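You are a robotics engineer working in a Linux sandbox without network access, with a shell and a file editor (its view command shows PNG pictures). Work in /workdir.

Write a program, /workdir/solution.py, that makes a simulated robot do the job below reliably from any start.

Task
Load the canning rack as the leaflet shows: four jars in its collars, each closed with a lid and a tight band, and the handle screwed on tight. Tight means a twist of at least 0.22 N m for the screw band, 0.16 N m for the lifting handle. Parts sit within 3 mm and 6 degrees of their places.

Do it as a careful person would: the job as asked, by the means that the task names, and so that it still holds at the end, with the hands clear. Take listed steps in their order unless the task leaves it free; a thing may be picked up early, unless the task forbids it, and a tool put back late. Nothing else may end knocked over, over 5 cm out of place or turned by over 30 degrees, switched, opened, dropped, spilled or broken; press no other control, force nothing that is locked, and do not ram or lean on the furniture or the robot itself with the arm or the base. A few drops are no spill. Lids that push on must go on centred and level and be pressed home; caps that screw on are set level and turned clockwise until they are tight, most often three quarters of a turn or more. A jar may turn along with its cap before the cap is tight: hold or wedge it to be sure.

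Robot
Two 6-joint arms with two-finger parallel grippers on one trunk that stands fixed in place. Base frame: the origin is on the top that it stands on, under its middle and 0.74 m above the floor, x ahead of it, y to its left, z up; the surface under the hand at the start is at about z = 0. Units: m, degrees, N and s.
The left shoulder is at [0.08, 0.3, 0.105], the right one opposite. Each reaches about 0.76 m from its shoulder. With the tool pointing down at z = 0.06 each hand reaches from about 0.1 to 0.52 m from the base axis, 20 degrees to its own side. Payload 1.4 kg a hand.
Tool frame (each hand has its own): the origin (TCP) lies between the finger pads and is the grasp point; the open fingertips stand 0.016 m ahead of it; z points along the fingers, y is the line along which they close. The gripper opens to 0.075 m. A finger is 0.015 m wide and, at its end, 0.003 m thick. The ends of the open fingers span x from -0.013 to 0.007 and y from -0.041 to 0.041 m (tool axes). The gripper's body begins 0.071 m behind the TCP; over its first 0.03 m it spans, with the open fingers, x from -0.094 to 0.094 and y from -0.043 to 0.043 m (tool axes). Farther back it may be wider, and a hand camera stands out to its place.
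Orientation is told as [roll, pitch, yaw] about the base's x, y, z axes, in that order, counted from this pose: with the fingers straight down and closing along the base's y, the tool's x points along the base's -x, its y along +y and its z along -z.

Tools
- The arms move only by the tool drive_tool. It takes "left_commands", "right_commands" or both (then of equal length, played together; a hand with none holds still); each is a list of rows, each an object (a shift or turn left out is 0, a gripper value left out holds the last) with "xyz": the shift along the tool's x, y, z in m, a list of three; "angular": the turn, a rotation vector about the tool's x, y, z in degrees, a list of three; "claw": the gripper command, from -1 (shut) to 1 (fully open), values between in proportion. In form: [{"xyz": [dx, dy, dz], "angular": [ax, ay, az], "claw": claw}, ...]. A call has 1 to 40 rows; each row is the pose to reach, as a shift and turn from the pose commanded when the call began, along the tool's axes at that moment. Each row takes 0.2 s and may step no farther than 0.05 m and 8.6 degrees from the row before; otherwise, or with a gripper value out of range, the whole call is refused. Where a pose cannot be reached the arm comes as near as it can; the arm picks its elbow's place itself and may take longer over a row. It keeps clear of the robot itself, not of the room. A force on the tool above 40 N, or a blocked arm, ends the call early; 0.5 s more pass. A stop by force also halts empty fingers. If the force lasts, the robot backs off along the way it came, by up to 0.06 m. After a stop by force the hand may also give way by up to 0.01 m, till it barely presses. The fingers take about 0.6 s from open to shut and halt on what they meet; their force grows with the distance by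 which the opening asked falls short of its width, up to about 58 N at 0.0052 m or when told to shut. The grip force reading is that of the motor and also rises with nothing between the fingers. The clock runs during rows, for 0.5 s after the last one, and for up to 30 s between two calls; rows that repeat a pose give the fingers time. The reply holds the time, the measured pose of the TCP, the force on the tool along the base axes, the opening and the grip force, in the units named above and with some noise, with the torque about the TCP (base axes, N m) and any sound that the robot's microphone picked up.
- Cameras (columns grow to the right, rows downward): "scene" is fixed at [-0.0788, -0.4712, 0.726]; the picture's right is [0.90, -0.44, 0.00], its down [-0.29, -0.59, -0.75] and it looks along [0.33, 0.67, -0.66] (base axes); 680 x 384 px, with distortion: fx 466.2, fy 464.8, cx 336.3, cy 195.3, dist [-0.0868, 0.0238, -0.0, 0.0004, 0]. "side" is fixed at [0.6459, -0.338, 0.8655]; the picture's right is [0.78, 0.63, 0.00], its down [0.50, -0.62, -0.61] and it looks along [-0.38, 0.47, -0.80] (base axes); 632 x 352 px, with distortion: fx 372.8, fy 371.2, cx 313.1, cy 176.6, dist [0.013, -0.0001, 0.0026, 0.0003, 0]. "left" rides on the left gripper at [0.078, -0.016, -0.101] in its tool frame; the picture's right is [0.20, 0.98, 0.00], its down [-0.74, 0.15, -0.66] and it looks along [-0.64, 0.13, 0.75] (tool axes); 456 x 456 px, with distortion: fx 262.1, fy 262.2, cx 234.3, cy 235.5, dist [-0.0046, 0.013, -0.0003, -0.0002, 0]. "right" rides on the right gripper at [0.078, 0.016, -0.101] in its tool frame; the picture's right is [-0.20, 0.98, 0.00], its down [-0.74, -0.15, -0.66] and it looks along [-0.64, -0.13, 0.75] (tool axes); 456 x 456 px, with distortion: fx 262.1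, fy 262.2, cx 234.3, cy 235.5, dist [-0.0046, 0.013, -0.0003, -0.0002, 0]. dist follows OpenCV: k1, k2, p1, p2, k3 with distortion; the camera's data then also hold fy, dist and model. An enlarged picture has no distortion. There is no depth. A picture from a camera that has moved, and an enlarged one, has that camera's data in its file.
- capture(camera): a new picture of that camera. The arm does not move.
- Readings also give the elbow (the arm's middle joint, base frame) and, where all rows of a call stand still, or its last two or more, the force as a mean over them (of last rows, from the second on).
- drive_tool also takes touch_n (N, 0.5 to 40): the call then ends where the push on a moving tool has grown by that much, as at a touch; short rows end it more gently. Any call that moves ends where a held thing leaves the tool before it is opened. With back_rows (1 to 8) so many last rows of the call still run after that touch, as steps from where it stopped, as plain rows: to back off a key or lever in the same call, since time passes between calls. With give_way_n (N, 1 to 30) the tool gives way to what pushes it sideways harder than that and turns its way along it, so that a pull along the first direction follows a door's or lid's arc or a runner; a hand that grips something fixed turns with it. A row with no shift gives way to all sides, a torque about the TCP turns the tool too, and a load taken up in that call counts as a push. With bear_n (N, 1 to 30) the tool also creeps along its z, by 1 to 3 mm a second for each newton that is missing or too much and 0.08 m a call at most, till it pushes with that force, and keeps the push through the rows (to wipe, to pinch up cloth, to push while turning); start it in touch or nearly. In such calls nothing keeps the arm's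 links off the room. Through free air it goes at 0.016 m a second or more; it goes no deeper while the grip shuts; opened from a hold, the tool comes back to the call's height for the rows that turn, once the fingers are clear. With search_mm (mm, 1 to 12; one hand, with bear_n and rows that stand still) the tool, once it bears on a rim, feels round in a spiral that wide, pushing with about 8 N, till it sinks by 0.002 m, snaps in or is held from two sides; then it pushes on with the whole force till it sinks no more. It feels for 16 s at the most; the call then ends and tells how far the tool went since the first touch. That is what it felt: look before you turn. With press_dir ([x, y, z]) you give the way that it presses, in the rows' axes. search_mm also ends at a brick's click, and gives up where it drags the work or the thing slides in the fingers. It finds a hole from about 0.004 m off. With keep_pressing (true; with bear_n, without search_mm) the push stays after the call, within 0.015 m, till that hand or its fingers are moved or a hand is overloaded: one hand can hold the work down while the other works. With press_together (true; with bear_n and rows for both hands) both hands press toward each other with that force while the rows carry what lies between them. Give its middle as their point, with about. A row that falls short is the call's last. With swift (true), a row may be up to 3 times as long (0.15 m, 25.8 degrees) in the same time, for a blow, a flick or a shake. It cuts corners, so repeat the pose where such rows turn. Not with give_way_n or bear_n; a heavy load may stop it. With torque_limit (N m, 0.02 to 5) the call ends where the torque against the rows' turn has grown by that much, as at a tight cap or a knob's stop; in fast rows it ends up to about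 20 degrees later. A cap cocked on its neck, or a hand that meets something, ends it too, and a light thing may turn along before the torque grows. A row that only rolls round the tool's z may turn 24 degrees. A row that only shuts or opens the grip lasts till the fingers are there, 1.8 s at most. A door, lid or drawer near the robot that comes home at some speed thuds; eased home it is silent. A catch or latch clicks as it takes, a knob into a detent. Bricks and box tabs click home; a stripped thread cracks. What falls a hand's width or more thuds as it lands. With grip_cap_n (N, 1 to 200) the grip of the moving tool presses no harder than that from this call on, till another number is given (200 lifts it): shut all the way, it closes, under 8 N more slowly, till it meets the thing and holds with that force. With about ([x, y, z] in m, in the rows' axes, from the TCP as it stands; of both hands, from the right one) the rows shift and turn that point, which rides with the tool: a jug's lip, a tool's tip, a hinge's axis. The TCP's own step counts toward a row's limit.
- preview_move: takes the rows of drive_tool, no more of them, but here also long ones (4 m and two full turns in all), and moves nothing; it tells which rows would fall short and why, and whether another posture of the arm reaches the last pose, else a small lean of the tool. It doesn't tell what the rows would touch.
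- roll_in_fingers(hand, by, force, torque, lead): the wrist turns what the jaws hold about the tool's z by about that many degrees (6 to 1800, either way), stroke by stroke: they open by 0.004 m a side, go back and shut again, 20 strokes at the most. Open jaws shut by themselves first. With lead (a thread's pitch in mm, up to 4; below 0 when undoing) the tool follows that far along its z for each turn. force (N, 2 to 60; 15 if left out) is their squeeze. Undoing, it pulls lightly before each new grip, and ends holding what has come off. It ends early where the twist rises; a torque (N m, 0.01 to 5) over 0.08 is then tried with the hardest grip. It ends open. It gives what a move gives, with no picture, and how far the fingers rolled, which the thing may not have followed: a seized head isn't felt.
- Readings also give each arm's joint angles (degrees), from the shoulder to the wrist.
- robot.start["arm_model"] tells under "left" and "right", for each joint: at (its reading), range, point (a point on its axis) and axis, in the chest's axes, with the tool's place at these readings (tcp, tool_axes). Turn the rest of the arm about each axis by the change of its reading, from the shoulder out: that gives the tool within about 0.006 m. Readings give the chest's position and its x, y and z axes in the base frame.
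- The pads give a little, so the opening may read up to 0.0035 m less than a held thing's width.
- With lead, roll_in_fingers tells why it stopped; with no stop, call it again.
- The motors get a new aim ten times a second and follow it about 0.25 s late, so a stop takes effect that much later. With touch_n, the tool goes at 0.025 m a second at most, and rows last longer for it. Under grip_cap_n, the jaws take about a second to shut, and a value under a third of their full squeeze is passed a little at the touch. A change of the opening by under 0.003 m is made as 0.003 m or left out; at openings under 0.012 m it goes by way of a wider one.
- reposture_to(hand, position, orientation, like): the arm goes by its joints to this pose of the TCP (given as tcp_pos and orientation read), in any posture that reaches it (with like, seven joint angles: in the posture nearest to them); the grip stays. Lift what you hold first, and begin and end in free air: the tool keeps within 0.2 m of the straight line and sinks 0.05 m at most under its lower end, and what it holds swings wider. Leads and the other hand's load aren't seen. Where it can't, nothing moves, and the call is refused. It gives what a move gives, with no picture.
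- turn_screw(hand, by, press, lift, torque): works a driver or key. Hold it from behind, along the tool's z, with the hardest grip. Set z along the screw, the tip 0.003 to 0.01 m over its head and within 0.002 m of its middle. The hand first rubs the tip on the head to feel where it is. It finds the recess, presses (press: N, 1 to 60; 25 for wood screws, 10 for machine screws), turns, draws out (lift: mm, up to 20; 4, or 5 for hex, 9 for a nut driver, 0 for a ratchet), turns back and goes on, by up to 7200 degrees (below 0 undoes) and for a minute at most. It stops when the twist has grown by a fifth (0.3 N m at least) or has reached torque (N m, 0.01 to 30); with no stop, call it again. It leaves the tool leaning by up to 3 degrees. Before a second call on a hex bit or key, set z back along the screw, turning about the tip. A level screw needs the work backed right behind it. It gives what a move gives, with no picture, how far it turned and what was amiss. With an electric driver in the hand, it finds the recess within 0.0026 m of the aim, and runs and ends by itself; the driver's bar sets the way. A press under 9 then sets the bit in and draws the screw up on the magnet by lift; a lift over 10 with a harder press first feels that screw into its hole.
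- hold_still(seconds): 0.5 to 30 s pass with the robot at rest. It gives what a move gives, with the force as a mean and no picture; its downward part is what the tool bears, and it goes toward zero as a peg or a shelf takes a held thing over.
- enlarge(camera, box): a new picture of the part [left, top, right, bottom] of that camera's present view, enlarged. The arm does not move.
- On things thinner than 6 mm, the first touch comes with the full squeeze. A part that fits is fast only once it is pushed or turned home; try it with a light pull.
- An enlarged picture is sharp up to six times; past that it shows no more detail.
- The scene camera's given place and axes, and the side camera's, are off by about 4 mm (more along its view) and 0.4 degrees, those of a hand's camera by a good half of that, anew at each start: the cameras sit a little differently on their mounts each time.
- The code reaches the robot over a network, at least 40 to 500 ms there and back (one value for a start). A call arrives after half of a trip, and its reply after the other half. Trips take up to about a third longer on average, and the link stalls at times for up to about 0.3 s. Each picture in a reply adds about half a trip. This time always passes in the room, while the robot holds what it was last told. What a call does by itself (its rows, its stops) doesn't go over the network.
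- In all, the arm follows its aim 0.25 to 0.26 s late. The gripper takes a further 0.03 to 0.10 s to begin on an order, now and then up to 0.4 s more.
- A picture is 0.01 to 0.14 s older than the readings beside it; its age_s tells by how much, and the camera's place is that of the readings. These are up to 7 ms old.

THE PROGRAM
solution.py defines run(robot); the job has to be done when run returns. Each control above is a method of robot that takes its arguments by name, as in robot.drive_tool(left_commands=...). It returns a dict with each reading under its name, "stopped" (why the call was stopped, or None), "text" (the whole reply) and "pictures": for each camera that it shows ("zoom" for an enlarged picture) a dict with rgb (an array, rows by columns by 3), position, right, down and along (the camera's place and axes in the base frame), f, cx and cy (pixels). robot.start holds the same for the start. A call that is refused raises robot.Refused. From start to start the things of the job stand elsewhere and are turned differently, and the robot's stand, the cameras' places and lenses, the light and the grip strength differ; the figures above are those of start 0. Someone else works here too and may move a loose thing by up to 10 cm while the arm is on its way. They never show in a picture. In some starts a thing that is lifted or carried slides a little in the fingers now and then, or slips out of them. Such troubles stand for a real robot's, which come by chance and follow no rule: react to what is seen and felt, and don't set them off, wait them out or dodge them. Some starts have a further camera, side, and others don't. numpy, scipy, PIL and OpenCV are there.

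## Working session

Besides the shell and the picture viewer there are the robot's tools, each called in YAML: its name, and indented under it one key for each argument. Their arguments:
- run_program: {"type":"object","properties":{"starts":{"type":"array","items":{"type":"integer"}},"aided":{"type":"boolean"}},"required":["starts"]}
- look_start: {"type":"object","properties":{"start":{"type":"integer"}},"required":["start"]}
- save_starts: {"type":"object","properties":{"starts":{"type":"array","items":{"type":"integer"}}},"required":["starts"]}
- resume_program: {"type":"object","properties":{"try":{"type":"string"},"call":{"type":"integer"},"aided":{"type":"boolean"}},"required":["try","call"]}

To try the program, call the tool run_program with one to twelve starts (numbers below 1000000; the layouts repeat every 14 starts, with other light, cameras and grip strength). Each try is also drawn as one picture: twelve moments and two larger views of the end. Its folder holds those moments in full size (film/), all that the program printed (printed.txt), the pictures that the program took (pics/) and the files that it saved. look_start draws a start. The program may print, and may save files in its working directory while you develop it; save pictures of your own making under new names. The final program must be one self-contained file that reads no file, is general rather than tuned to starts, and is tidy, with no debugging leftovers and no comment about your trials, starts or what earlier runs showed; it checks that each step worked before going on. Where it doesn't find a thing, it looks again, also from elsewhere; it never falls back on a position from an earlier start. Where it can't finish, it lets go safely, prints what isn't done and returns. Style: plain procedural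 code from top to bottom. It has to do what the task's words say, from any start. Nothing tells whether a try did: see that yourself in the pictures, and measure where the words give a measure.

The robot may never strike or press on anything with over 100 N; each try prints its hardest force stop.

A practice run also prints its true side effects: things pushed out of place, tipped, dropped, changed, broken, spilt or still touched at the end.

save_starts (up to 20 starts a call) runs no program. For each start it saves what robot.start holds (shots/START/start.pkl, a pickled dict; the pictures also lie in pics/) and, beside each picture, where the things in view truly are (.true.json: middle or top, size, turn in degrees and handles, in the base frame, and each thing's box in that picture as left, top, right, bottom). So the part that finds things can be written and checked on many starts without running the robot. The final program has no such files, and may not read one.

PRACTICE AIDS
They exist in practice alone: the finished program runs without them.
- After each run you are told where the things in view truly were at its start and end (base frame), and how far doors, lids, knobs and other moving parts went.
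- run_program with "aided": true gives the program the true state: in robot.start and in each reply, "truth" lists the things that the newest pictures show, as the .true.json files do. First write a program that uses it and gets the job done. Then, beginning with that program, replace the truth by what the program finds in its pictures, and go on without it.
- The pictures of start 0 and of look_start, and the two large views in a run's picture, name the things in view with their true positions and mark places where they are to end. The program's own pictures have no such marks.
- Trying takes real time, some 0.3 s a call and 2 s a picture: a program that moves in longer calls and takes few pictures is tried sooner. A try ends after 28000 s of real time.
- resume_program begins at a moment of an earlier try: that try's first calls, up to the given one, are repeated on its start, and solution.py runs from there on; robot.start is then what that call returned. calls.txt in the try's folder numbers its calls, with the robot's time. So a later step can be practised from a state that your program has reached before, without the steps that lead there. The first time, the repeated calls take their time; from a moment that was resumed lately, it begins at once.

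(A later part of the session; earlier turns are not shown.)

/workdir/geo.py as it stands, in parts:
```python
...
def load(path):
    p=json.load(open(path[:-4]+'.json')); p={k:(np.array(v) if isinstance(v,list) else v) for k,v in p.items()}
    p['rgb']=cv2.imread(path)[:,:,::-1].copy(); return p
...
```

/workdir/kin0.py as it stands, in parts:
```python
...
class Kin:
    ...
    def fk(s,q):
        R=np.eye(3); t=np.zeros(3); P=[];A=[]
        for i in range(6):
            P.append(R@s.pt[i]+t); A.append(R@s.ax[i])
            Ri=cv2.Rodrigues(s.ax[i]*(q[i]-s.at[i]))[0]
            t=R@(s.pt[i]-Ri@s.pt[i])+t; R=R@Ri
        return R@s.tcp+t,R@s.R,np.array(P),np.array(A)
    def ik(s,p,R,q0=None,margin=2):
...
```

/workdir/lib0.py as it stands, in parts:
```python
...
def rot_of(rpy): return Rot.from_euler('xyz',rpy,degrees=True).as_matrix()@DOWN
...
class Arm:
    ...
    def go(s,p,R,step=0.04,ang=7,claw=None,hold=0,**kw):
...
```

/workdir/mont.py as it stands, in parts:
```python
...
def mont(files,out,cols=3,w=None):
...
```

```bash
cd /workdir; cat > t4.py <<'EOF'
from grid0 import *
from scipy.optimize import least_squares
exec(open('lib0.py').read()); exec(open('kin0.py').read())
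np.set_printoptions(suppress=True,linewidth=220)
def torque(K,q):
    p,R,P,A=K.fk(q)
    pts=[(1,(P[1]+P[2])/2,1.4),(2,(P[2]+P[3])/2,1.0),(3,(P[3]+P[4])/2,0.45),(4,P[5],0.4),(5,P[5]+R@[0,0,0.04],0.7)]
    tau=np.zeros(6)
    for j,c,m in pts:
        for i in range(j+1): tau[i]+=A[i]@np.cross(c-P[i],[0,0,-9.81*m])
    return tau
for run in ('004_start13','004_start27'):
    st,D=pickle.load(open(f'tmp/{run}.pkl','rb'))
    for hand in ('left','right'):
        K=Kin(st,hand); d=[x for x in D if x['hand']==hand]
        for k,x in enumerate(d):
            x['q']=K.ik(x['pr'],x['Rr'],x['q'],margin=-5); x['tau']=torque(K,x['q']); x['dir']=np.sign(x['q']-d[k-1]['q'])*(k>0)
        qm=np.mean([x['q'] for x in d],0)
        for mode in ('gain','len','dir','gain+len','gain+len+dir+comp'):
            def res(v):
                out=[]
                for x in d:
                    q=x['q']+np.radians(v[:6])
                    if 'comp' in mode: q=q+np.radians(v[12:18])*x['tau']
                    if 'gain' in mode: q=q+v[18:24]/100*(x['q']-qm)
                    if 'dir' in mode: q=q+np.radians(v[29:35])*x['dir']
                    p,R,P,A=K.fk(q); p0,R0,_,_=K.fk(x['q']); p=p-p0+x['pr']; R=R@R0.T@x['Rr']
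                    if 'len' in mode: p=p+v[35:39]/100@(P[2:]-P[1:-1])
                    t=p+R@(x['mount']+v[6:9]/1000); Rc=R@Rot.from_rotvec(v[9:12],degrees=True).as_matrix()@x['Rm']
                    Rw=Rot.from_euler('z',v[27],degrees=True).as_matrix(); c=np.array([0.286,0.028,0])
                    tt=c+Rw@(x['t']-c)*(1+v[28]/100)+v[24:27]/1000
                    out.append(np.r_[(t-tt)*1000,Rot.from_matrix(Rc@(Rw@x['R']).T).as_rotvec(degrees=True)*3])
                return np.r_[np.ravel(out),v[:6]/3*.3,v[6:9]/2*.3,v[9:12]/.25*.3,v[12:24]/2*.3,v[24:27]/.5*.3,v[27]/.3*.3,v[28]/0.5*.3,v[29:]*.3]
            s=least_squares(res,np.zeros(39)); r=s.fun[:6*len(d)].reshape(-1,6); v=s.x
            print(run,hand,mode,'rms',np.round(np.sqrt((r**2).mean(0))/[1,1,1,3,3,3],2),'\n   off',np.round(v[:6],2),'he',np.round(v[6:12],2),'comp',np.round(v[12:18],2),'gain',np.round(v[18:24],2),'w',np.round(v[24:29],2),'dir',np.round(v[29:35],2),'len',np.round(v[35:],2))
    break
EOF
python3 t4.py
```

```text
004_start13 left gain rms [0.48 0.42 0.72 0.13 0.11 0.14] 
   off [ 1.64 -0.59  1.16 -2.08  2.43  0.67] he [-0.1   0.28  3.83 -0.1  -0.17 -0.02] comp [ 0.  0. -0. -0. -0. -0.] gain [-0.1  -0.09 -0.99 -1.18  0.06 -0.03] w [ 1.44 -1.07  0.82 -0.92 -1.31] dir [0. 0. 0. 0. 0. 0.] len [0. 0. 0. 0.]
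004_start13 left len rms [0.49 0.4  0.71 0.13 0.11 0.14] 
   off [ 1.65  0.1   0.48 -2.09  2.45  0.7 ] he [-0.34  0.34  2.88 -0.08 -0.16 -0.02] comp [ 0.  0. -0. -0.  0.  0.] gain [-0. -0. -0. -0. -0.  0.] w [ 0.66 -0.15  0.52 -0.91 -1.43] dir [-0. -0.  0.  0.  0. -0.] len [-0.57 -1.19 -1.4   0.78]
004_start13 left dir rms [0.5  0.35 0.72 0.13 0.11 0.12] 
   off [ 1.64 -0.26  0.65 -1.9   2.43  0.7 ] he [ 0.35  0.27  3.72 -0.09 -0.16 -0.02] comp [-0.  0.  0.  0. -0.  0.] gain [-0. -0. -0.  0.  0.  0.] w [ 2.37 -2.2   0.64 -0.9  -0.97] dir [-0.06  0.03 -0.   -0.03  0.01 -0.02] len [0. 0. 0. 0.]
004_start13 left gain+len rms [0.49 0.39 0.7  0.12 0.12 0.14] 
   off [ 1.66 -0.05  0.4  -1.88  2.45  0.71] he [-0.41  0.36  2.75 -0.08 -0.16 -0.02] comp [ 0. -0. -0.  0. -0. -0.] gain [-0.07  0.28  0.   -0.6   0.19 -0.03] w [ 0.66 -0.15  0.6  -0.9  -1.52] dir [ 0. -0.  0.  0.  0. -0.] len [-0.89 -0.92 -0.85  1.  ]
004_start13 left gain+len+dir+comp rms [0.48 0.31 0.68 0.12 0.11 0.12] 
   off [ 1.65  0.27 -1.16 -1.73  2.48  0.73] he [-0.31  0.42  2.78 -0.09 -0.16 -0.03] comp [-0.   -0.05  0.25  0.27 -0.49 -0.  ] gain [ 0.37  1.2   0.14  0.12 -0.28 -0.03] w [ 0.59 -0.08  0.24 -0.88 -1.49] dir [-0.07  0.03  0.01  0.   -0.01 -0.03] len [-1.21 -1.06 -0.04  0.68]
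004_start13 right gain rms [0.67 0.4  0.87 0.18 0.11 0.18] 
   off [ 0.46  0.04  1.26 -1.49  0.51  1.14] he [-2.68 -0.79  1.25  0.02 -0.17  0.01] comp [-0.  0.  0. -0. -0.  0.] gain [-0.76 -0.32 -1.36 -0.61 -0.17 -0.06] w [ 0.85  0.76  0.92  0.67 -1.07] dir [0. 0. 0. 0. 0. 0.] len [0. 0. 0. 0.]
004_start13 right len rms [0.67 0.43 0.85 0.17 0.11 0.2 ] 
   off [ 0.46  0.47  0.37 -1.06  0.53  1.11] he [-2.34 -0.74  1.57 -0.01 -0.12  0.01] comp [ 0.  0.  0. -0.  0.  0.] gain [ 0. -0. -0.  0.  0. -0.] w [ 0.44  0.14  0.65  0.7  -0.73] dir [-0.  0. -0.  0. -0. -0.] len [-0.41 -1.46  0.66 -1.72]
004_start13 right dir rms [0.64 0.47 0.9  0.18 0.1  0.17] 
   off [ 0.47  0.38  0.41 -0.96  0.53  1.13] he [-1.78 -0.67  1.68 -0.01 -0.17  0.01] comp [ 0.  0. -0. -0.  0. -0.] gain [ 0. -0. -0.  0.  0.  0.] w [ 1.94  2.33  0.59  0.68 -0.24] dir [-0.05  0.01  0.02 -0.   -0.07 -0.06] len [0. 0. 0. 0.]
004_start13 right gain+len rms [0.66 0.43 0.83 0.17 0.1  0.18] 
   off [ 0.46  0.14  0.78 -1.12  0.52  1.11] he [-2.8  -0.81  1.18  0.01 -0.16  0.01] comp [ 0. -0.  0. -0.  0.  0.] gain [-0.77  0.35 -0.4  -0.26 -0.11 -0.05] w [ 0.46  0.18  0.62  0.69 -1.1 ] dir [-0.  0. -0. -0.  0. -0.] len [-0.79 -0.83  1.25 -2.02]
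004_start13 right gain+len+dir+comp rms [0.6  0.45 0.78 0.17 0.11 0.16] 
   off [ 0.47  1.07  2.   -1.36  0.52  1.1 ] he [-2.83 -0.88  1.02 -0.   -0.18  0.02] comp [-0.   -0.12 -0.23  0.58  0.09  0.  ] gain [-0.38  2.36 -0.32  0.29  0.35  0.05] w [ 0.4   0.09  0.36  0.7  -1.08] dir [-0.04 -0.04  0.02  0.01 -0.08 -0.07] len [-0.97 -0.44  0.08 -0.22]
```

```bash
cd /workdir; python3 -c "import matplotlib; print(matplotlib.__version__)"; cat > t5.py <<'EOF'
from grid0 import *
from scipy.optimize import least_squares
exec(open('lib0.py').read()); exec(open('kin0.py').read())
np.set_printoptions(suppress=True,linewidth=220,precision=2)
RR={}
for run in ('004_start13','004_start27'):
    st,D=pickle.load(open(f'tmp/{run}.pkl','rb'))
    for hand in ('left','right'):
        K=Kin(st,hand); d=[x for x in D if x['hand']==hand]
        for k,x in enumerate(d): x['q']=K.ik(x['pr'],x['Rr'],x['q'],margin=-5)
        def res(v):
            out=[]
            for x in d:
                q=x['q']+np.radians(v[:6])
                p,R,P,A=K.fk(q); p0,R0,_,_=K.fk(x['q']); p=p-p0+x['pr']; R=R@R0.T@x['Rr']
                t=p+R@(x['mount']+v[6:9]/1000); Rc=R@Rot.from_rotvec(v[9:12],degrees=True).as_matrix()@x['Rm']
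                Rw=Rot.from_euler('z',v[15],degrees=True).as_matrix(); c=np.array([0.286,0.028,0])
                tt=c+Rw@(x['t']-c)*(1+v[16]/100)+v[12:15]/1000
                out.append(np.r_[(t-tt)*1000,Rot.from_matrix(Rc@(Rw@x['R']).T).as_rotvec(degrees=True)*3])
            return np.r_[np.ravel(out),v[:6]/3*.3,v[6:9]/2*.3,v[9:12]/.25*.3,v[12:15]/.5*.3,v[15]/.3*.3,v[16]/0.5*.3]
        s=least_squares(res,np.zeros(17)); RR[run,hand]=(s.fun[:6*len(d)].reshape(-1,6),d,K)
for hand in ('left','right'):
    a,d,K=RR['004_start13',hand]; b=RR['004_start27',hand][0]
    print([round(np.corrcoef(a[:,i],b[:,i])[0,1],2) for i in range(6)])
    for x,r,r2 in zip(d,a,b):
        p,R,P,A=K.fk(x['q']); J=np.vstack([np.cross(A,x['t']-P).T,A.T]); dq=np.degrees(np.linalg.solve(J,np.r_[r[:3]/1000,np.radians(r[3:]/3)]))
        if hand=='right': print(np.degrees(x['q']).round(0),r,r2,dq)
EOF
python3 t5.py
```

```text
[np.float64(0.84), np.float64(0.77), np.float64(0.95), np.float64(0.93), np.float64(0.91), np.float64(0.86)]
[np.float64(0.94), np.float64(0.87), np.float64(0.97), np.float64(0.98), np.float64(0.96), np.float64(0.97)]
[55.  4. 96. 58. 88. 51.] [ 1.12  0.33 -0.26  0.31  0.44 -0.6 ] [ 0.88  0.3   0.24  0.1   0.46 -0.58] [-0.2   0.1   0.03 -0.14 -0.17  0.06]
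[ 62.  -5. 101.  74. 104.  88.] [ 0.26 -0.42  0.02  0.05 -0.08  0.77] [ 0.04 -0.36 -0.05  0.14 -0.19  0.75] [-0.12  0.01 -0.01 -0.12 -0.05 -0.38]
[ 62.   8.  99.  62. 105.  70.] [ 0.39  0.16  0.42  0.11 -0.1  -0.02] [ 0.54 -0.18  0.29  0.14 -0.13 -0.22] [-0.04  0.03 -0.13  0.04  0.01 -0.04]
[ 68.  16.  89.  68. 115.  33.] [-0.89  0.34  1.51  0.18 -0.14  0.89] [-0.97  0.4   1.49  0.17 -0.15  0.84] [ 0.23 -0.02 -0.35  0.26  0.01 -0.08]
[50. 16. 86. 58. 82. 22.] [-0.61  0.43 -0.56  0.17  0.44  0.16] [-0.63  0.84 -0.35  0.03  0.53  0.35] [ 0.09  0.03  0.15 -0.14 -0.13  0.08]
[44. 18. 82. 71. 90. 45.] [ 0.31 -0.9  -1.45 -0.51  0.45  0.04] [ 0.24 -0.41 -1.18 -0.62  0.38  0.06] [-0.13  0.03  0.33 -0.13 -0.   -0.14]
[54.  3. 96. 67. 89.  9.] [-0.16  0.1  -0.34 -0.08  0.42  0.58] [-0.23 -0.06 -0.05  0.01  0.46  0.63] [ 0.07  0.09  0.04 -0.02 -0.12 -0.1 ]
[ 54.  18.  74.  72.  74. -63.] [ 0.95 -0.82 -0.39  0.36  0.25 -0.2 ] [ 0.83 -0.84 -0.41  0.35  0.07 -0.16] [-0.24 -0.04  0.1  -0.07 -0.18 -0.14]
[ 61.  -5. 109.  60.  97.  76.] [-0.33  0.15  0.47  0.35  0.09  0.25] [-0.41  0.31  0.27  0.25 -0.04  0.09] [ 0.05 -0.02 -0.04 -0.03 -0.09 -0.01]
[ 64.  17.  79.  73. 100.  42.] [ 0.07  0.33  0.85  0.33 -0.02  0.67] [-0.07  0.19  0.99  0.24 -0.08  0.6 ] [ 0.04  0.1  -0.33  0.1  -0.08 -0.18]
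[64. 31. 69. 80. 95.  3.] [-0.91  0.04  0.79  0.32  0.05  1.3 ] [-0.53 -0.49  0.97  0.43  0.22  1.01] [ 0.23 -0.1  -0.07  0.06 -0.06 -0.2 ]
[ 75.  13.  86.  59. 108.  14.] [ 0.42  0.59  1.83  1.2  -0.14 -0.83] [ 0.73  0.95  2.    1.23 -0.16 -0.87] [-0.12 -0.12 -0.34  0.12  0.    0.18]
[ 62.   8.  97.  70. 104.  65.] [ 0.11 -0.38  0.54  0.01  0.2   0.35] [-0.19 -0.38  0.61  0.1   0.12  0.49] [-0.06 -0.01 -0.08  0.08 -0.08 -0.17]
[ 37.   9.  96.  53.  68. -19.] [-0.5   0.09 -1.57 -0.73  0.7   0.05] [-0.36 -0.07 -1.55 -0.66  0.75  0.07] [ 0.08  0.16  0.25 -0.1   0.07  0.05]
[ 79.  16.  84.  71. 104. -44.] [ 0.73 -0.5   1.88  1.55  0.05  0.29] [ 0.26 -0.41  1.52  1.58 -0.14  0.56] [-0.13 -0.37 -0.14 -0.05 -0.15 -0.21]
[ 52.   4.  94.  62. 105.  65.] [ 1.16 -0.15 -0.33 -0.35  0.02 -0.63] [ 1.46 -0.21 -0.74 -0.31 -0.02 -0.66] [-0.16  0.11 -0.08  0.07  0.08  0.02]
[46.  7. 89. 69. 81. 12.] [ 1.05 -0.48 -0.77 -0.33  0.72 -0.2 ] [ 1.3  -0.61 -0.9  -0.23  0.77 -0.17] [-0.24  0.2   0.05  0.02 -0.14 -0.14]
[ 59.  16.  80.  79. 104. -53.] [-0.04  0.15  1.05 -0.33 -0.19  0.95] [ 0.18  0.15  0.65 -0.36 -0.3   1.  ] [ 0.11 -0.06 -0.11  0.17  0.09 -0.22]
[ 47.  -1. 112.  41.  82. -19.] [-0.86 -0.03 -0.53 -0.2   0.4  -0.9 ] [-1.06  0.27 -0.79 -0.21  0.35 -0.83] [ 0.02 -0.02  0.16 -0.05  0.11  0.31]
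[ 45.  -6. 109.  48.  87.  33.] [ 0.88  0.13 -1.07 -0.37  0.49 -0.96] [ 0.58  0.03 -0.89 -0.24  0.38 -0.79] [-0.18  0.17  0.11 -0.09  0.04  0.14]
[ 56.  -6. 109.  55.  78. -70.] [-0.5   0.37 -0.84  0.28  0.13  0.18] [-0.62  0.36 -0.9   0.19  0.21  0.16] [ 0.1  -0.05  0.21 -0.22 -0.07  0.07]
[39.  9. 96. 51. 71. -1.] [-0.14 -0.08 -1.46 -0.47  0.64 -0.59] [ 0.06  0.1  -1.54 -0.49  0.58 -0.53] [-0.05  0.11  0.28 -0.17  0.05  0.15]
[54. 21. 78. 69. 83. 41.] [ 0.04 -0.03  0.03  0.32  0.32  0.13] [ 0.01 -0.   -0.09  0.23  0.36  0.12] [-0.03  0.    0.05 -0.07 -0.16 -0.04]
[54.  8. 99. 57. 99. -8.] [-0.61 -0.08  0.03 -0.43 -0.01  0.21] [-0.58 -0.04  0.16 -0.51 -0.01  0.26] [ 0.13 -0.02  0.05  0.08  0.1   0.03]
[ 58.  12.  97.  46. 104.  51.] [-1.12  1.11 -0.05  0.1  -0.12 -0.37] [-0.91  0.94  0.08  0.16 -0.27 -0.26] [ 0.25  0.02 -0.02  0.04  0.17  0.34]
[ 67.  12.  88.  68.  88. -47.] [-0.17  0.33  0.43  0.93  0.06  0.8 ] [0.21 0.12 0.4  0.71 0.04 0.36] [ 0.07 -0.18  0.01 -0.1  -0.17 -0.16]Traceback (most recent call last):
  File "<string>", line 1, in <module>
    import matplotlib; print(matplotlib.__version__)
    ^^^^^^^^^^^^^^^^^
ModuleNotFoundError: No module named 'matplotlib'
```

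```bash
cd /workdir
cat > exp.py <<'EOF'
def run(robot):
    L=Arm(robot,'left'); out={}
    def snap(name,box=None,cam='left'):
        r=robot.capture(camera=cam) if box is None else robot.enlarge(camera=cam,box=box)
        out[name]=(r['pictures'][cam if box is None else 'zoom'],L.last)
    def scene(name,X,w=60,cam='scene'):
        p=robot.start['pictures'][cam]; d=np.array(X)-p['position']; z=d@p['along']; u=p['cx']+p['f']*(d@p['right'])/z; v=p['cy']+p['f']*(d@p['down'])/z
        snap(name,[int(u-w),int(v-w),int(u+w),int(v+w)],cam)
    L.go([0.3,0.1,0.15],rot_of([0,0,0]))
    for yaw in (0,-60,-120,30):
        L.go([0.3,0.1,0.15],rot_of([0,0,yaw])); scene(f'g{yaw}',[0.3,0.1,0.22],75); scene(f's{yaw}',[0.3,0.1,0.22],75,'side')
    L.go([0.3,0.1,0.15],rot_of([0,0,0]))
    snap('open',[130,100,340,310])
    L.go(L.p,L.R,claw=0.0,hold=3); snap('half',[130,100,340,310]); print(L.last['left_gripper_width'])
    L.go(L.p,L.R,claw=-1,hold=3); snap('shut',[130,100,340,310]); snap('shut0'); print(L.last['left_gripper_width'],L.last['left_grasp_force'])
    L.go(L.p,L.R,claw=1,hold=3)
    p=L.p.copy()
    for d in ([0,0,0],[1,0,0],[2,0,0],[3,0,0],[2,0,0],[1,0,0],[1,1,0],[1,2,0],[1,3,0],[1,2,0],[1,1,0],[1,1,-1],[1,1,-2],[1,1,-3],[1,1,-2]):
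        L.go(p+np.array(d)/1000,L.R)
    for k in range(3):
        r=robot.hold_still(seconds=1); print(r['left_tcp_pos'])
    L.go([0.303,0.015,0.15],rot_of([0,0,-50]))
    L.go([0.303,0.015,0.10],L.R); snap('jar0'); snap('jar',[130,60,340,270])
    L.go([0.303,0.015,0.15],L.R); L.go([0.218,0.445,0.15],rot_of([0,0,40]))
    L.go([0.218,0.445,0.06],L.R); snap('lid0'); snap('lid',[130,60,340,270])
    L.go([0.218,0.445,0.06],Rot.from_euler('z',40,degrees=True).as_matrix()@rot_of([0,-30,0])); snap('lid1',[130,60,340,270])
    L.go([0.218,0.445,0.15],rot_of([0,0,40])); L.go([0.435,0.324,0.15],rot_of([0,0,0])); L.go([0.435,0.324,0.05],L.R); snap('band0'); snap('band',[130,60,340,270])
    L.go([0.435,0.324,0.10],rot_of([0,-15,0])); L.go([0.474,0.146,0.10],L.R); L.go([0.474,0.146,0.06],L.R); snap('handle0'); snap('handle',[100,30,360,290])
    L.go([0.474,0.146,0.10],L.R); L.go([0.3,0.2,0.10],L.R);  L.go([0.3,0.2,0.06],rot_of([0,-30,0])); snap('stud',[190,110,290,210])
    pickle.dump(out,open('out.pkl','wb'))
EOF
cat lib0.py kin0.py exp.py > solution.py
```

```text
(no output)
```

run_program:
  starts: [0]

```text
start 0: the program ran to its end; ended at 79 s after 64 calls; force stops 1, the hardest at 40 N; side effects: none; picture: runs/005_start0/film.png
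truly, at the start (base frame, m): canning rack middle [0.3, 0.2, 0.012], turned -90.0 degrees; currant jelly jar middle [0.072, 0.461, 0.032], turned -176.0 degrees; sealing lid middle [0.221, 0.529, 0.026], turned -92.0 degrees; currant jelly jar middle [0.366, 0.544, 0.032], turned 24.0 degrees; sealing lid middle [0.218, 0.445, 0.026], turned -92.0 degrees; currant jelly jar middle [0.303, 0.015, 0.032], turned -83.0 degrees; sealing lid middle [0.28, -0.097, 0.026], turned -90.0 degrees; currant jelly jar middle [0.383, -0.093, 0.032], turned -93.0 degrees; sealing lid middle [0.28, -0.181, 0.026], turned -90.0 degrees; lifting handle middle [0.474, 0.146, 0.012], turned 7.0 degrees; screw band middle [0.435, 0.324, 0.007], turned 177.0 degrees; screw band middle [0.171, 0.342, 0.007], turned 177.0 degrees; screw band middle [0.103, 0.089, 0.007], turned 105.0 degrees; screw band middle [0.538, -0.026, 0.007], turned 17.0 degrees; enamel canning pot middle [0.585, -0.3, 0.083], turned -90.0 degrees; canning leaflet middle [0.62, 0.317, 0.133], turned -84.0 degrees
truly, at the end (base frame, m): canning rack middle [0.3, 0.2, 0.012], turned -90.0 degrees; currant jelly jar middle [0.074, 0.464, 0.032], turned -176.0 degrees; sealing lid middle [0.221, 0.529, 0.026], turned -92.0 degrees; sealing lid middle [0.218, 0.445, 0.026], turned -92.0 degrees; currant jelly jar middle [0.209, 0.032, 0.032], turned -90.0 degrees; sealing lid middle [0.28, -0.097, 0.026], turned -90.0 degrees; currant jelly jar middle [0.383, -0.093, 0.032], turned -93.0 degrees; sealing lid middle [0.28, -0.181, 0.026], turned -90.0 degrees; lifting handle middle [0.474, 0.146, 0.012], turned 7.0 degrees; screw band middle [0.435, 0.324, 0.007], turned 177.0 degrees; screw band middle [0.171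, 0.342, 0.007], turned 177.0 degrees; screw band middle [0.103, 0.089, 0.007], turned 105.0 degrees; screw band middle [0.538, -0.026, 0.007], turned 17.0 degrees; enamel canning pot middle [0.585, -0.3, 0.083], turned -90.0 degrees; lid stand middle [0.28, -0.139, 0.012], turned -90.0 degrees; lid stand middle [0.22, 0.487, 0.012], turned -92.0 degrees
-0. ] F [1.4, -0.8, -0.6] None [] t 40.6 1.2
left go [0.301 0.101 0.148] [0. 0. 0.] err [ 0.1 -0.1  0.9] [ 0.1  0.2 -0. ] F [-0.1, 0.3, -1.2] None [] t 41.7 1.2
left go [0.301 0.101 0.147] [0. 0. 0.] err [ 0.5 -0.3  1.3] [0.  0.1 0. ] F [0.7, -1.3, -0.1] None [] t 42.8 1.2
left go [0.301 0.101 0.148] [0. 0. 0.] err [ 0.5  0.6 -0.2] [-0.   0.2  0.1] F [2.6, -1.6, 1.0] None [] t 43.9 1.1
[0.3015, 0.1016, 0.1478]
[0.3015, 0.1016, 0.1478]
[0.3014, 0.1016, 0.1478]
left go [0.303 0.015 0.15 ] [  0.   0. -50.] err [-1.3 28.2 -1.7] [-0.6 -0.4 15.7] F [-2.1, 1.1, -1.5] None [] t 51.4 3.3
left go [0.303 0.015 0.1  ] [  0.   0. -50.] err [-2.1 28.5 -2.8] [-0.5 -0.2 15.7] F [2.1, -2.0, 1.4] None [] t 52.7 2.0
left go [0.303 0.015 0.15 ] [  0.   0. -50.] err [-3.  28.  -1.8] [-0.6 -0.3 15.6] F [-2.7, 3.2, -1.8] None [] t 55.0 1.7
left go [0.218 0.445 0.15 ] [ 0.  0. 40.] err [-114.   -13.1   -6.6] [-0.2 -0.1 15.6] F [0.1, -1.9, -0.8] None [] t 58.4 5.3
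left go [0.218 0.445 0.06 ] [ 0.  0. 40.] err [-123.8  -31.5   17.4] [-3.8  3.  16.5] F [-0.1, -2.0, 11.4] None [] t 59.9 2.1
left go [0.218 0.445 0.06 ] [  0. -30.  40.] err [-124.6  -32.8   17.2] [-26.4  23.3  15.9] F [-0.1, -2.2, 9.7] None [] t 62.0 2.0
left go [0.218 0.445 0.15 ] [ 0.  0. 40.] err [-98.   11.2 -28.8] [-14.9  12.9  15.4] F [-1.1, -0.7, -0.7] None [] t 64.2 2.7
left go [0.435 0.324 0.15 ] [0. 0. 0.] err [-100.7   75.8  -53.8] [-14.2  13.3  19.4] F [-1.4, -1.6, -1.2] None [] t 66.4 2.8
left go [0.435 0.324 0.05 ] [0. 0. 0.] err [-116.2   57.   -26.3] [-14.   13.3  19.2] F [-2.5, -1.8, 1.2] stopped in row 3 (left hand): the force on the tool passed its limit at 40 N (the readings are from after the stop); the commanded pose is now the measured one [] t 68.0 2.9
left go [0.435 0.324 0.1  ] [  0. -15.   0.] err [-107.9   71.   -31.1] [-14.1  13.5  18.9] F [3.3, 1.2, -0.1] None [] t 70.4 2.0
left go [0.474 0.146 0.1  ] [  0. -15.   0.] err [-47.6  96.3  -2.8] [-14.4  13.2  18.7] F [-3.3, 0.2, -1.8] None [] t 72.3 2.3
left go [0.474 0.146 0.06 ] [  0. -15.   0.] err [-56.4  86.5  -0.9] [-14.3  13.6  18.8] F [2.5, 0.1, 1.5] None [] t 73.3 2.1
left go [0.474 0.146 0.1  ] [  0. -15.   0.] err [-48.2  98.5  -2.9] [-14.2  13.4  19.1] F [-5.8, -0.9, -1.0] None [] t 75.3 2.6
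left go [0.3 0.2 0.1] [  0. -15.   0.] err [-51.5  42.1  31.2] [-14.3  13.4  18.7] F [2.2, 0.5, 1.4] None [] t 77.2 4.0
left go [0.3  0.2  0.06] [  0. -30.   0.] err [-60.5  28.9  32.9] [-14.3  13.6  19. ] F [2.3, -0.5, 0.6] None [] t 78.7 3.1
```

```bash
cd /workdir; cat > show.py <<'EOF'
import pickle,sys,cv2,mont,glob
d=pickle.load(open(sys.argv[1],'rb')); ims=[]
for k in sys.argv[4:]:
    p=d[k][0] if isinstance(d[k],tuple) else d[k]
    im=p['rgb'][:,:,::-1].copy(); cv2.putText(im,k,(3,14),0,0.5,(0,255,255),1); ims.append(im)
mont.mont(ims,sys.argv[2],int(sys.argv[3]))
EOF
python3 show.py runs/005_start0/out.pkl tmp/a.png 2 g0 s0 g-60 s-60 g-120 s-120 g30 s30;  python3 show.py runs/005_start0/out.pkl tmp/b.png 4 open half shut shut0 jar0 jar lid lid1 band handle0 handle stud
```

```text
(no output)
```

View /workdir/tmp/a.png

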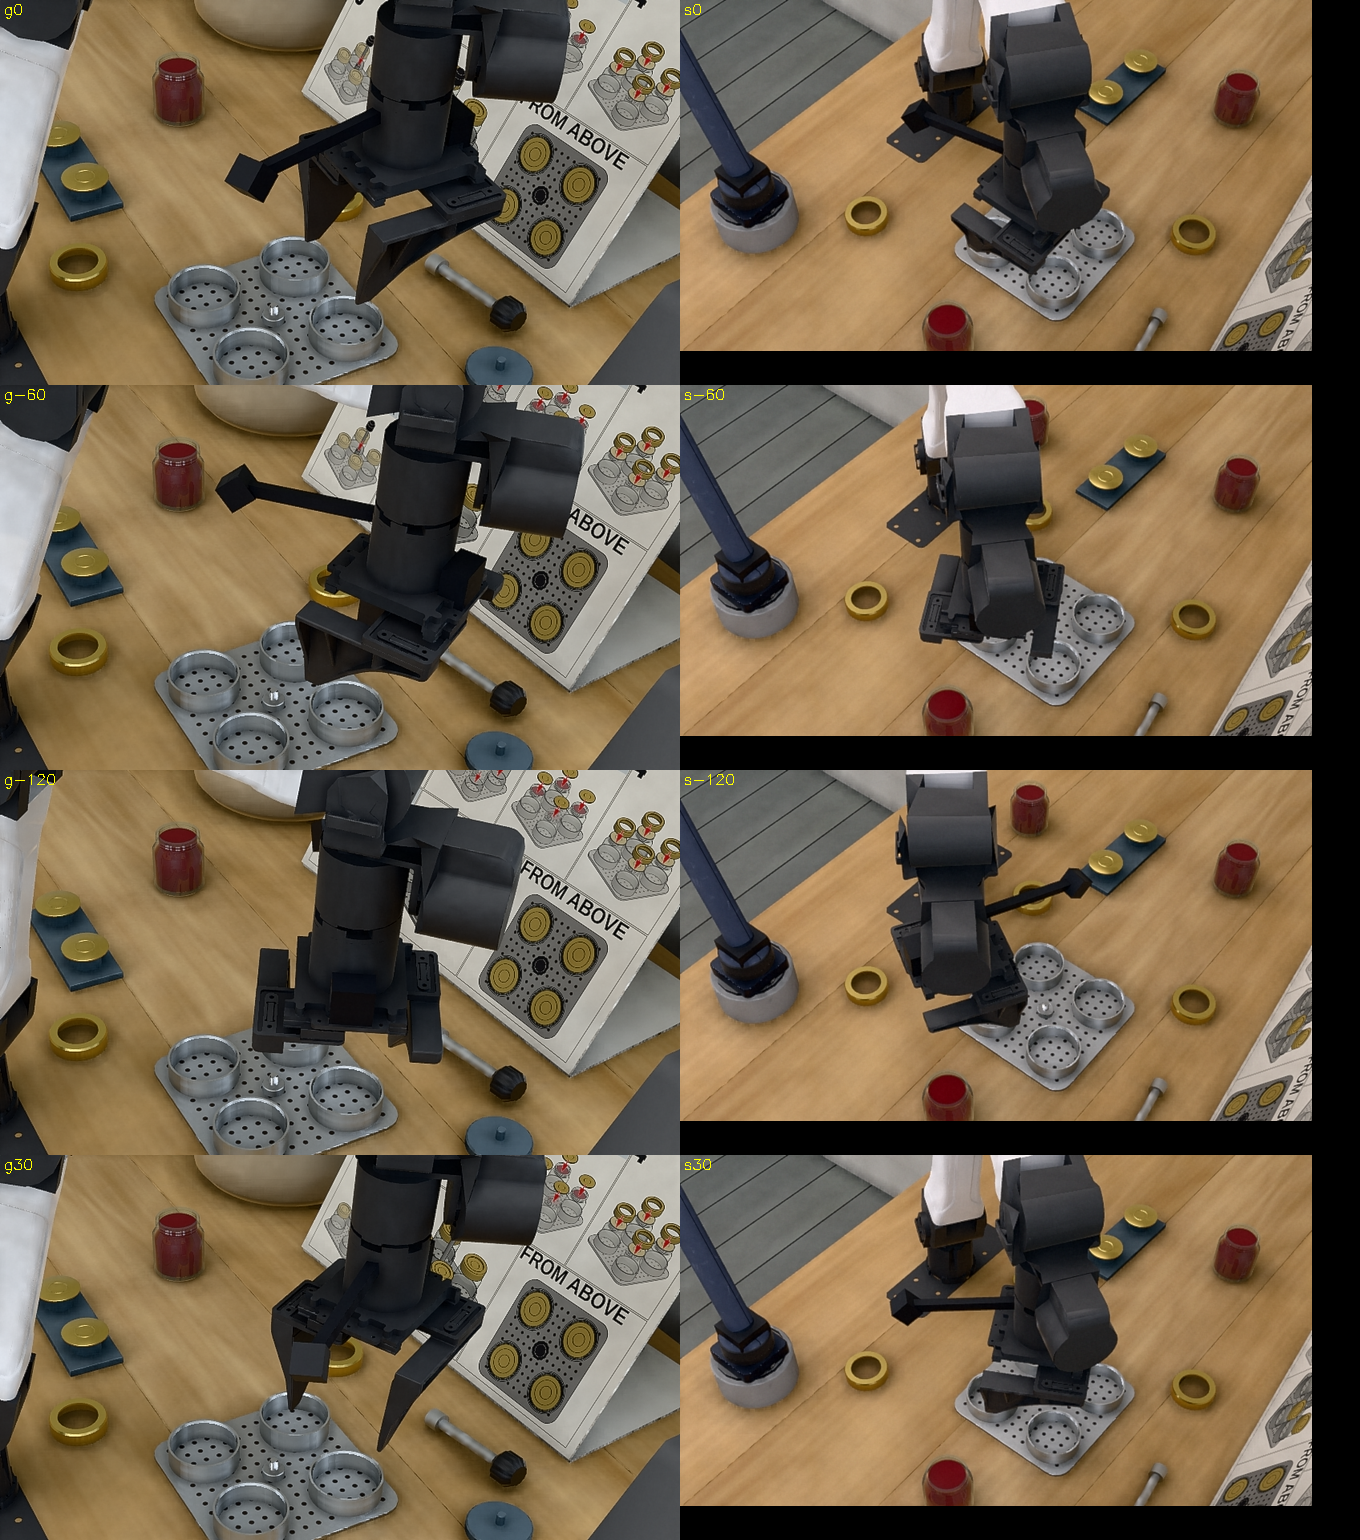

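View /workdir/tmp/b.png

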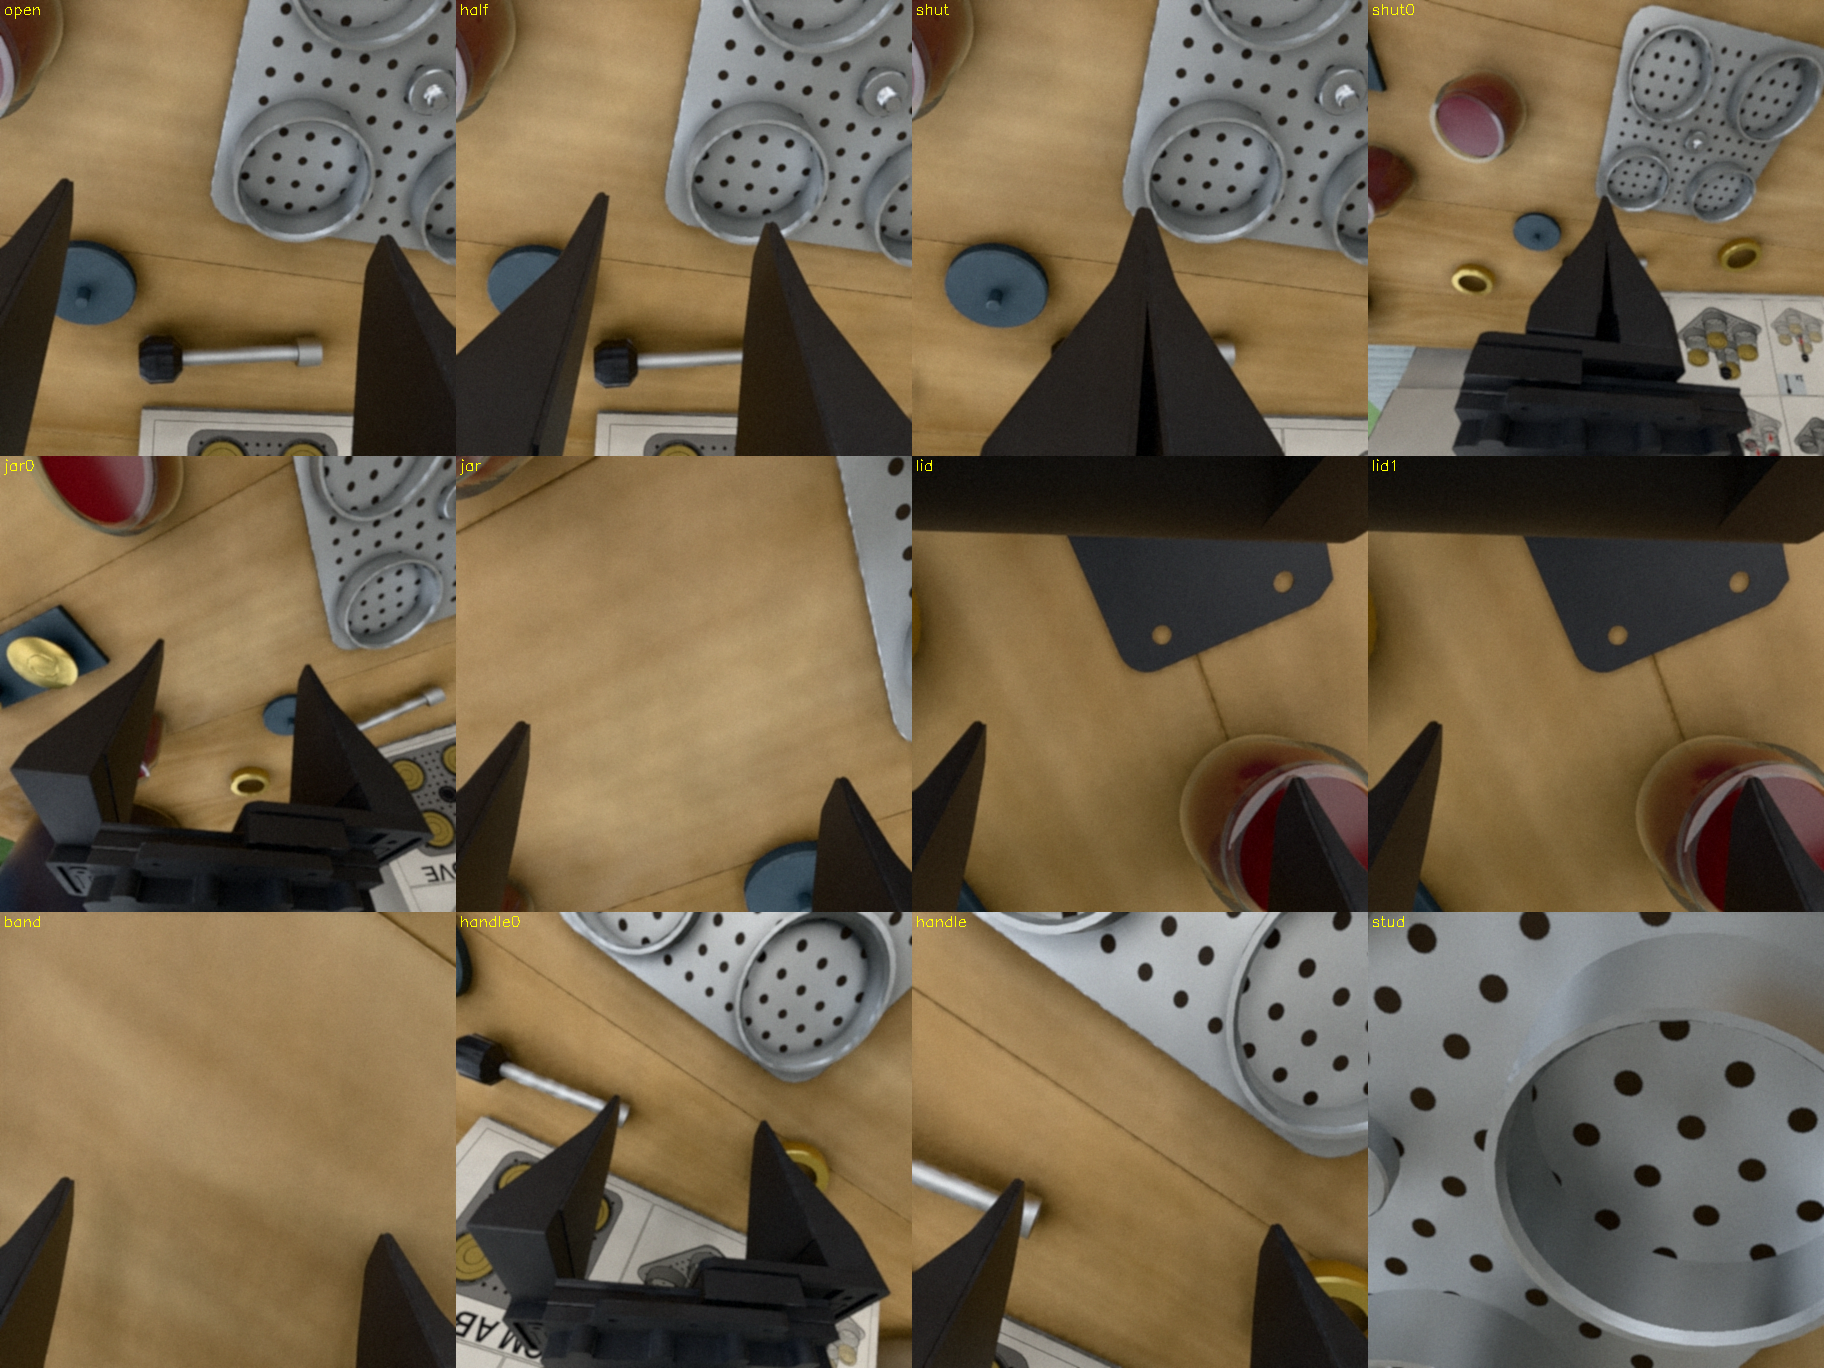

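```bash
cd /workdir; sed -n 6,30p runs/005_start0/printed.txt | cut -c1-150; cat > t6.py <<'EOF'
exec(open('lib0.py').read()); exec(open('kin0.py').read())
st=pickle.load(open('shots/0/start.pkl','rb')); K=Kin(st,'left')
# reach table: for roll 0, tilt, z -> radial range
for tilt in (15,0,-10,-20,-30,-45):
    s=f'tilt {tilt}: '
    for z in (0.015,0.06,0.09,0.12,0.15,0.2,0.25,0.3):
        ok=[]; q=None
        for r in np.arange(0.0,0.75,0.01):
            x=K.ik(np.array([0.06+r,0.3,z]),rot_of([0,tilt,0]),margin=1)
            if x is not None: ok.append(r)
        s+=f' z{z}:'+(f'{ok[0]:.2f}-{ok[-1]:.2f}' if ok else '-')
    print(s)
EOF
python3 t6.py
```

```text
left go [0.3  0.1  0.15] [0. 0. 0.] err [ 0.3  0.2 -0.2] [-0.3 -0.2  0.2] F [-0.3, 0.8, 0.6] None [] t 19.7 1.6
left go [0.3  0.1  0.15] [0. 0. 0.] err [-0.2  0.8 -0.5] [0.  0.1 0. ] F [2.2, -1.3, 1.5] None [] t 22.1 1.6
0.0381
left go [0.3  0.1  0.15] [0. 0. 0.] err [ 0.3  0.3 -0.4] [0.  0.1 0. ] F [0.1, -0.8, -0.7] None [] t 24.6 1.8
0.0 44.8
left go [0.3  0.1  0.15] [0. 0. 0.] err [ 0.4  0.3 -0.4] [0.  0.1 0. ] F [-0.9, 0.6, 0.3] None [] t 27.7 1.9
left go [0.3  0.1  0.15] [0. 0. 0.] err [ 0.4  0.3 -0.4] [0.  0.1 0. ] F [0.1, -0.6, 0.4] None [] t 28.8 1.7
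left go [0.301 0.1   0.15 ] [0. 0. 0.] err [-0.6  0.3 -0.4] [0.  0.1 0. ] F [-0.1, 0.5, 0.4] None [] t 29.8 1.0
left go [0.302 0.1   0.15 ] [0. 0. 0.] err [ 0.4 -0.7 -0.4] [-0.1 -0.   0.1] F [-1.6, 2.0, -1.3] None [] t 31.0 1.2
left go [0.303 0.1   0.15 ] [0. 0. 0.] err [ 0.7 -0.4  0. ] [-0.1 -0.1  0.1] F [-1.3, 0.8, -1.0] None [] t 32.0 1.0
left go [0.302 0.1   0.15 ] [0. 0. 0.] err [ 0.3 -0.3 -0.4] [-0.1  0.   0. ] F [2.6, -2.1, 0.8] None [] t 33.2 1.4
left go [0.301 0.1   0.15 ] [0. 0. 0.] err [ 1.2 -0.3 -0.4] [-0.1  0.   0. ] F [1.3, -1.1, -0.2] None [] t 34.3 2.1
left go [0.301 0.101 0.15 ] [0. 0. 0.] err [ 1.2 -1.3 -0.4] [-0.1  0.   0. ] F [1.3, -0.5, 0.9] None [] t 35.4 1.2
left go [0.301 0.102 0.15 ] [0. 0. 0.] err [ 0.8 -1.  -0.5] [-0.   0.1  0.1] F [2.1, -1.6, 0.6] None [] t 36.5 1.3
left go [0.301 0.103 0.15 ] [0. 0. 0.] err [ 0.6 -1.6 -0.9] [-0.   0.2  0.1] F [1.3, -0.9, 1.6] None [] t 37.5 1.3
left go [0.301 0.102 0.15 ] [0. 0. 0.] err [ 0.6 -0.5 -0.9] [-0.   0.2  0.1] F [1.3, -1.2, 0.8] None [] t 38.5 1.1
left go [0.301 0.101 0.15 ] [0. 0. 0.] err [-0.1 -0.2 -1. ] [ 0.1  0.2 -0. ] F [1.9, -0.8, 1.4] None [] t 39.6 2.0
left go [0.301 0.101 0.149] [0. 0. 0.] err [-0.1 -0.2  0. ] [ 0.1  0.2 -0. ] F [1.4, -0.8, -0.6] None [] t 40.6 1.2
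left go [0.301 0.101 0.148] [0. 0. 0.] err [ 0.1 -0.1  0.9] [ 0.1  0.2 -0. ] F [-0.1, 0.3, -1.2] None [] t 41.7 1.2
left go [0.301 0.101 0.147] [0. 0. 0.] err [ 0.5 -0.3  1.3] [0.  0.1 0. ] F [0.7, -1.3, -0.1] None [] t 42.8 1.2
left go [0.301 0.101 0.148] [0. 0. 0.] err [ 0.5  0.6 -0.2] [-0.   0.2  0.1] F [2.6, -1.6, 1.0] None [] t 43.9 1.1
[0.3015, 0.1016, 0.1478]
[0.3015, 0.1016, 0.1478]
[0.3014, 0.1016, 0.1478]
left go [0.303 0.015 0.15 ] [  0.   0. -50.] err [-1.3 28.2 -1.7] [-0.6 -0.4 15.7] F [-2.1, 1.1, -1.5] None [] t 51.4 3.3
tilt 15:  z0.015:0.00-0.38 z0.06:0.00-0.34 z0.09:0.03-0.30 z0.12:0.10-0.23 z0.15:- z0.2:- z0.25:- z0.3:-
tilt 0:  z0.015:0.00-0.46 z0.06:0.01-0.44 z0.09:0.03-0.41 z0.12:0.07-0.38 z0.15:0.11-0.33 z0.2:- z0.25:- z0.3:-
tilt -10:  z0.015:0.00-0.51 z0.06:0.02-0.49 z0.09:0.04-0.47 z0.12:0.06-0.45 z0.15:0.09-0.42 z0.2:0.17-0.33 z0.25:- z0.3:-
tilt -20:  z0.015:0.02-0.55 z0.06:0.03-0.53 z0.09:0.04-0.52 z0.12:0.05-0.50 z0.15:0.07-0.49 z0.2:0.12-0.44 z0.25:0.22-0.33 z0.3:-
tilt -30:  z0.015:0.06-0.59 z0.06:0.03-0.58 z0.09:0.04-0.57 z0.12:0.05-0.55 z0.15:0.06-0.53 z0.2:0.09-0.50 z0.25:0.14-0.45 z0.3:0.25-0.33
tilt -45:  z0.015:0.13-0.66 z0.06:0.11-0.65 z0.09:0.08-0.64 z0.12:0.05-0.62 z0.15:0.04-0.61 z0.2:0.06-0.58 z0.25:0.08-0.54 z0.3:0.12-0.49
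```

save_starts:
  starts: [14,15,16,17,18,19,20,21,22,23,24,25,26,27,28,29,30,31,32,33]

```text
shots/14: start.pkl, pics/000_scene.true.json, pics/000_right.true.json, pics/000_left.true.json, pics/000_side.true.json
shots/15: start.pkl, pics/000_scene.true.json, pics/000_right.true.json, pics/000_left.true.json, pics/000_side.true.json
shots/16: start.pkl, pics/000_scene.true.json, pics/000_right.true.json, pics/000_left.true.json, pics/000_side.true.json
shots/17: start.pkl, pics/000_scene.true.json, pics/000_right.true.json, pics/000_left.true.json, pics/000_side.true.json
shots/18: start.pkl, pics/000_scene.true.json, pics/000_right.true.json, pics/000_left.true.json, pics/000_side.true.json
shots/19: start.pkl, pics/000_scene.true.json, pics/000_right.true.json, pics/000_left.true.json, pics/000_side.true.json
shots/20: start.pkl, pics/000_scene.true.json, pics/000_right.true.json, pics/000_left.true.json, pics/000_side.true.json
shots/21: start.pkl, pics/000_scene.true.json, pics/000_right.true.json, pics/000_left.true.json, pics/000_side.true.json
shots/22: start.pkl, pics/000_scene.true.json, pics/000_right.true.json, pics/000_left.true.json, pics/000_side.true.json
shots/23: start.pkl, pics/000_scene.true.json, pics/000_right.true.json, pics/000_left.true.json, pics/000_side.true.json
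shots/24: start.pkl, pics/000_scene.true.json, pics/000_right.true.json, pics/000_left.true.json, pics/000_side.true.json
shots/25: start.pkl, pics/000_scene.true.json, pics/000_right.true.json, pics/000_left.true.json, pics/000_side.true.json
shots/26: start.pkl, pics/000_scene.true.json, pics/000_right.true.json, pics/000_left.true.json, pics/000_side.true.json
shots/27: start.pkl, pics/000_scene.true.json, pics/000_right.true.json, pics/000_left.true.json, pics/000_side.true.json
shots/28: start.pkl, pics/000_scene.true.json, pics/000_right.true.json, pics/000_left.true.json, pics/000_side.true.json
shots/29: start.pkl, pics/000_scene.true.json, pics/000_right.true.json, pics/000_left.true.json, pics/000_side.true.json
shots/30: start.pkl, pics/000_scene.true.json, pics/000_right.true.json, pics/000_left.true.json, pics/000_side.true.json
shots/31: start.pkl, pics/000_scene.true.json, pics/000_right.true.json, pics/000_left.true.json, pics/000_side.true.json
shots/32: start.pkl, pics/000_scene.true.json, pics/000_right.true.json, pics/000_left.true.json, pics/000_side.true.json
shots/33: start.pkl, pics/000_scene.true.json, pics/000_right.true.json, pics/000_left.true.json, pics/000_side.true.json
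```

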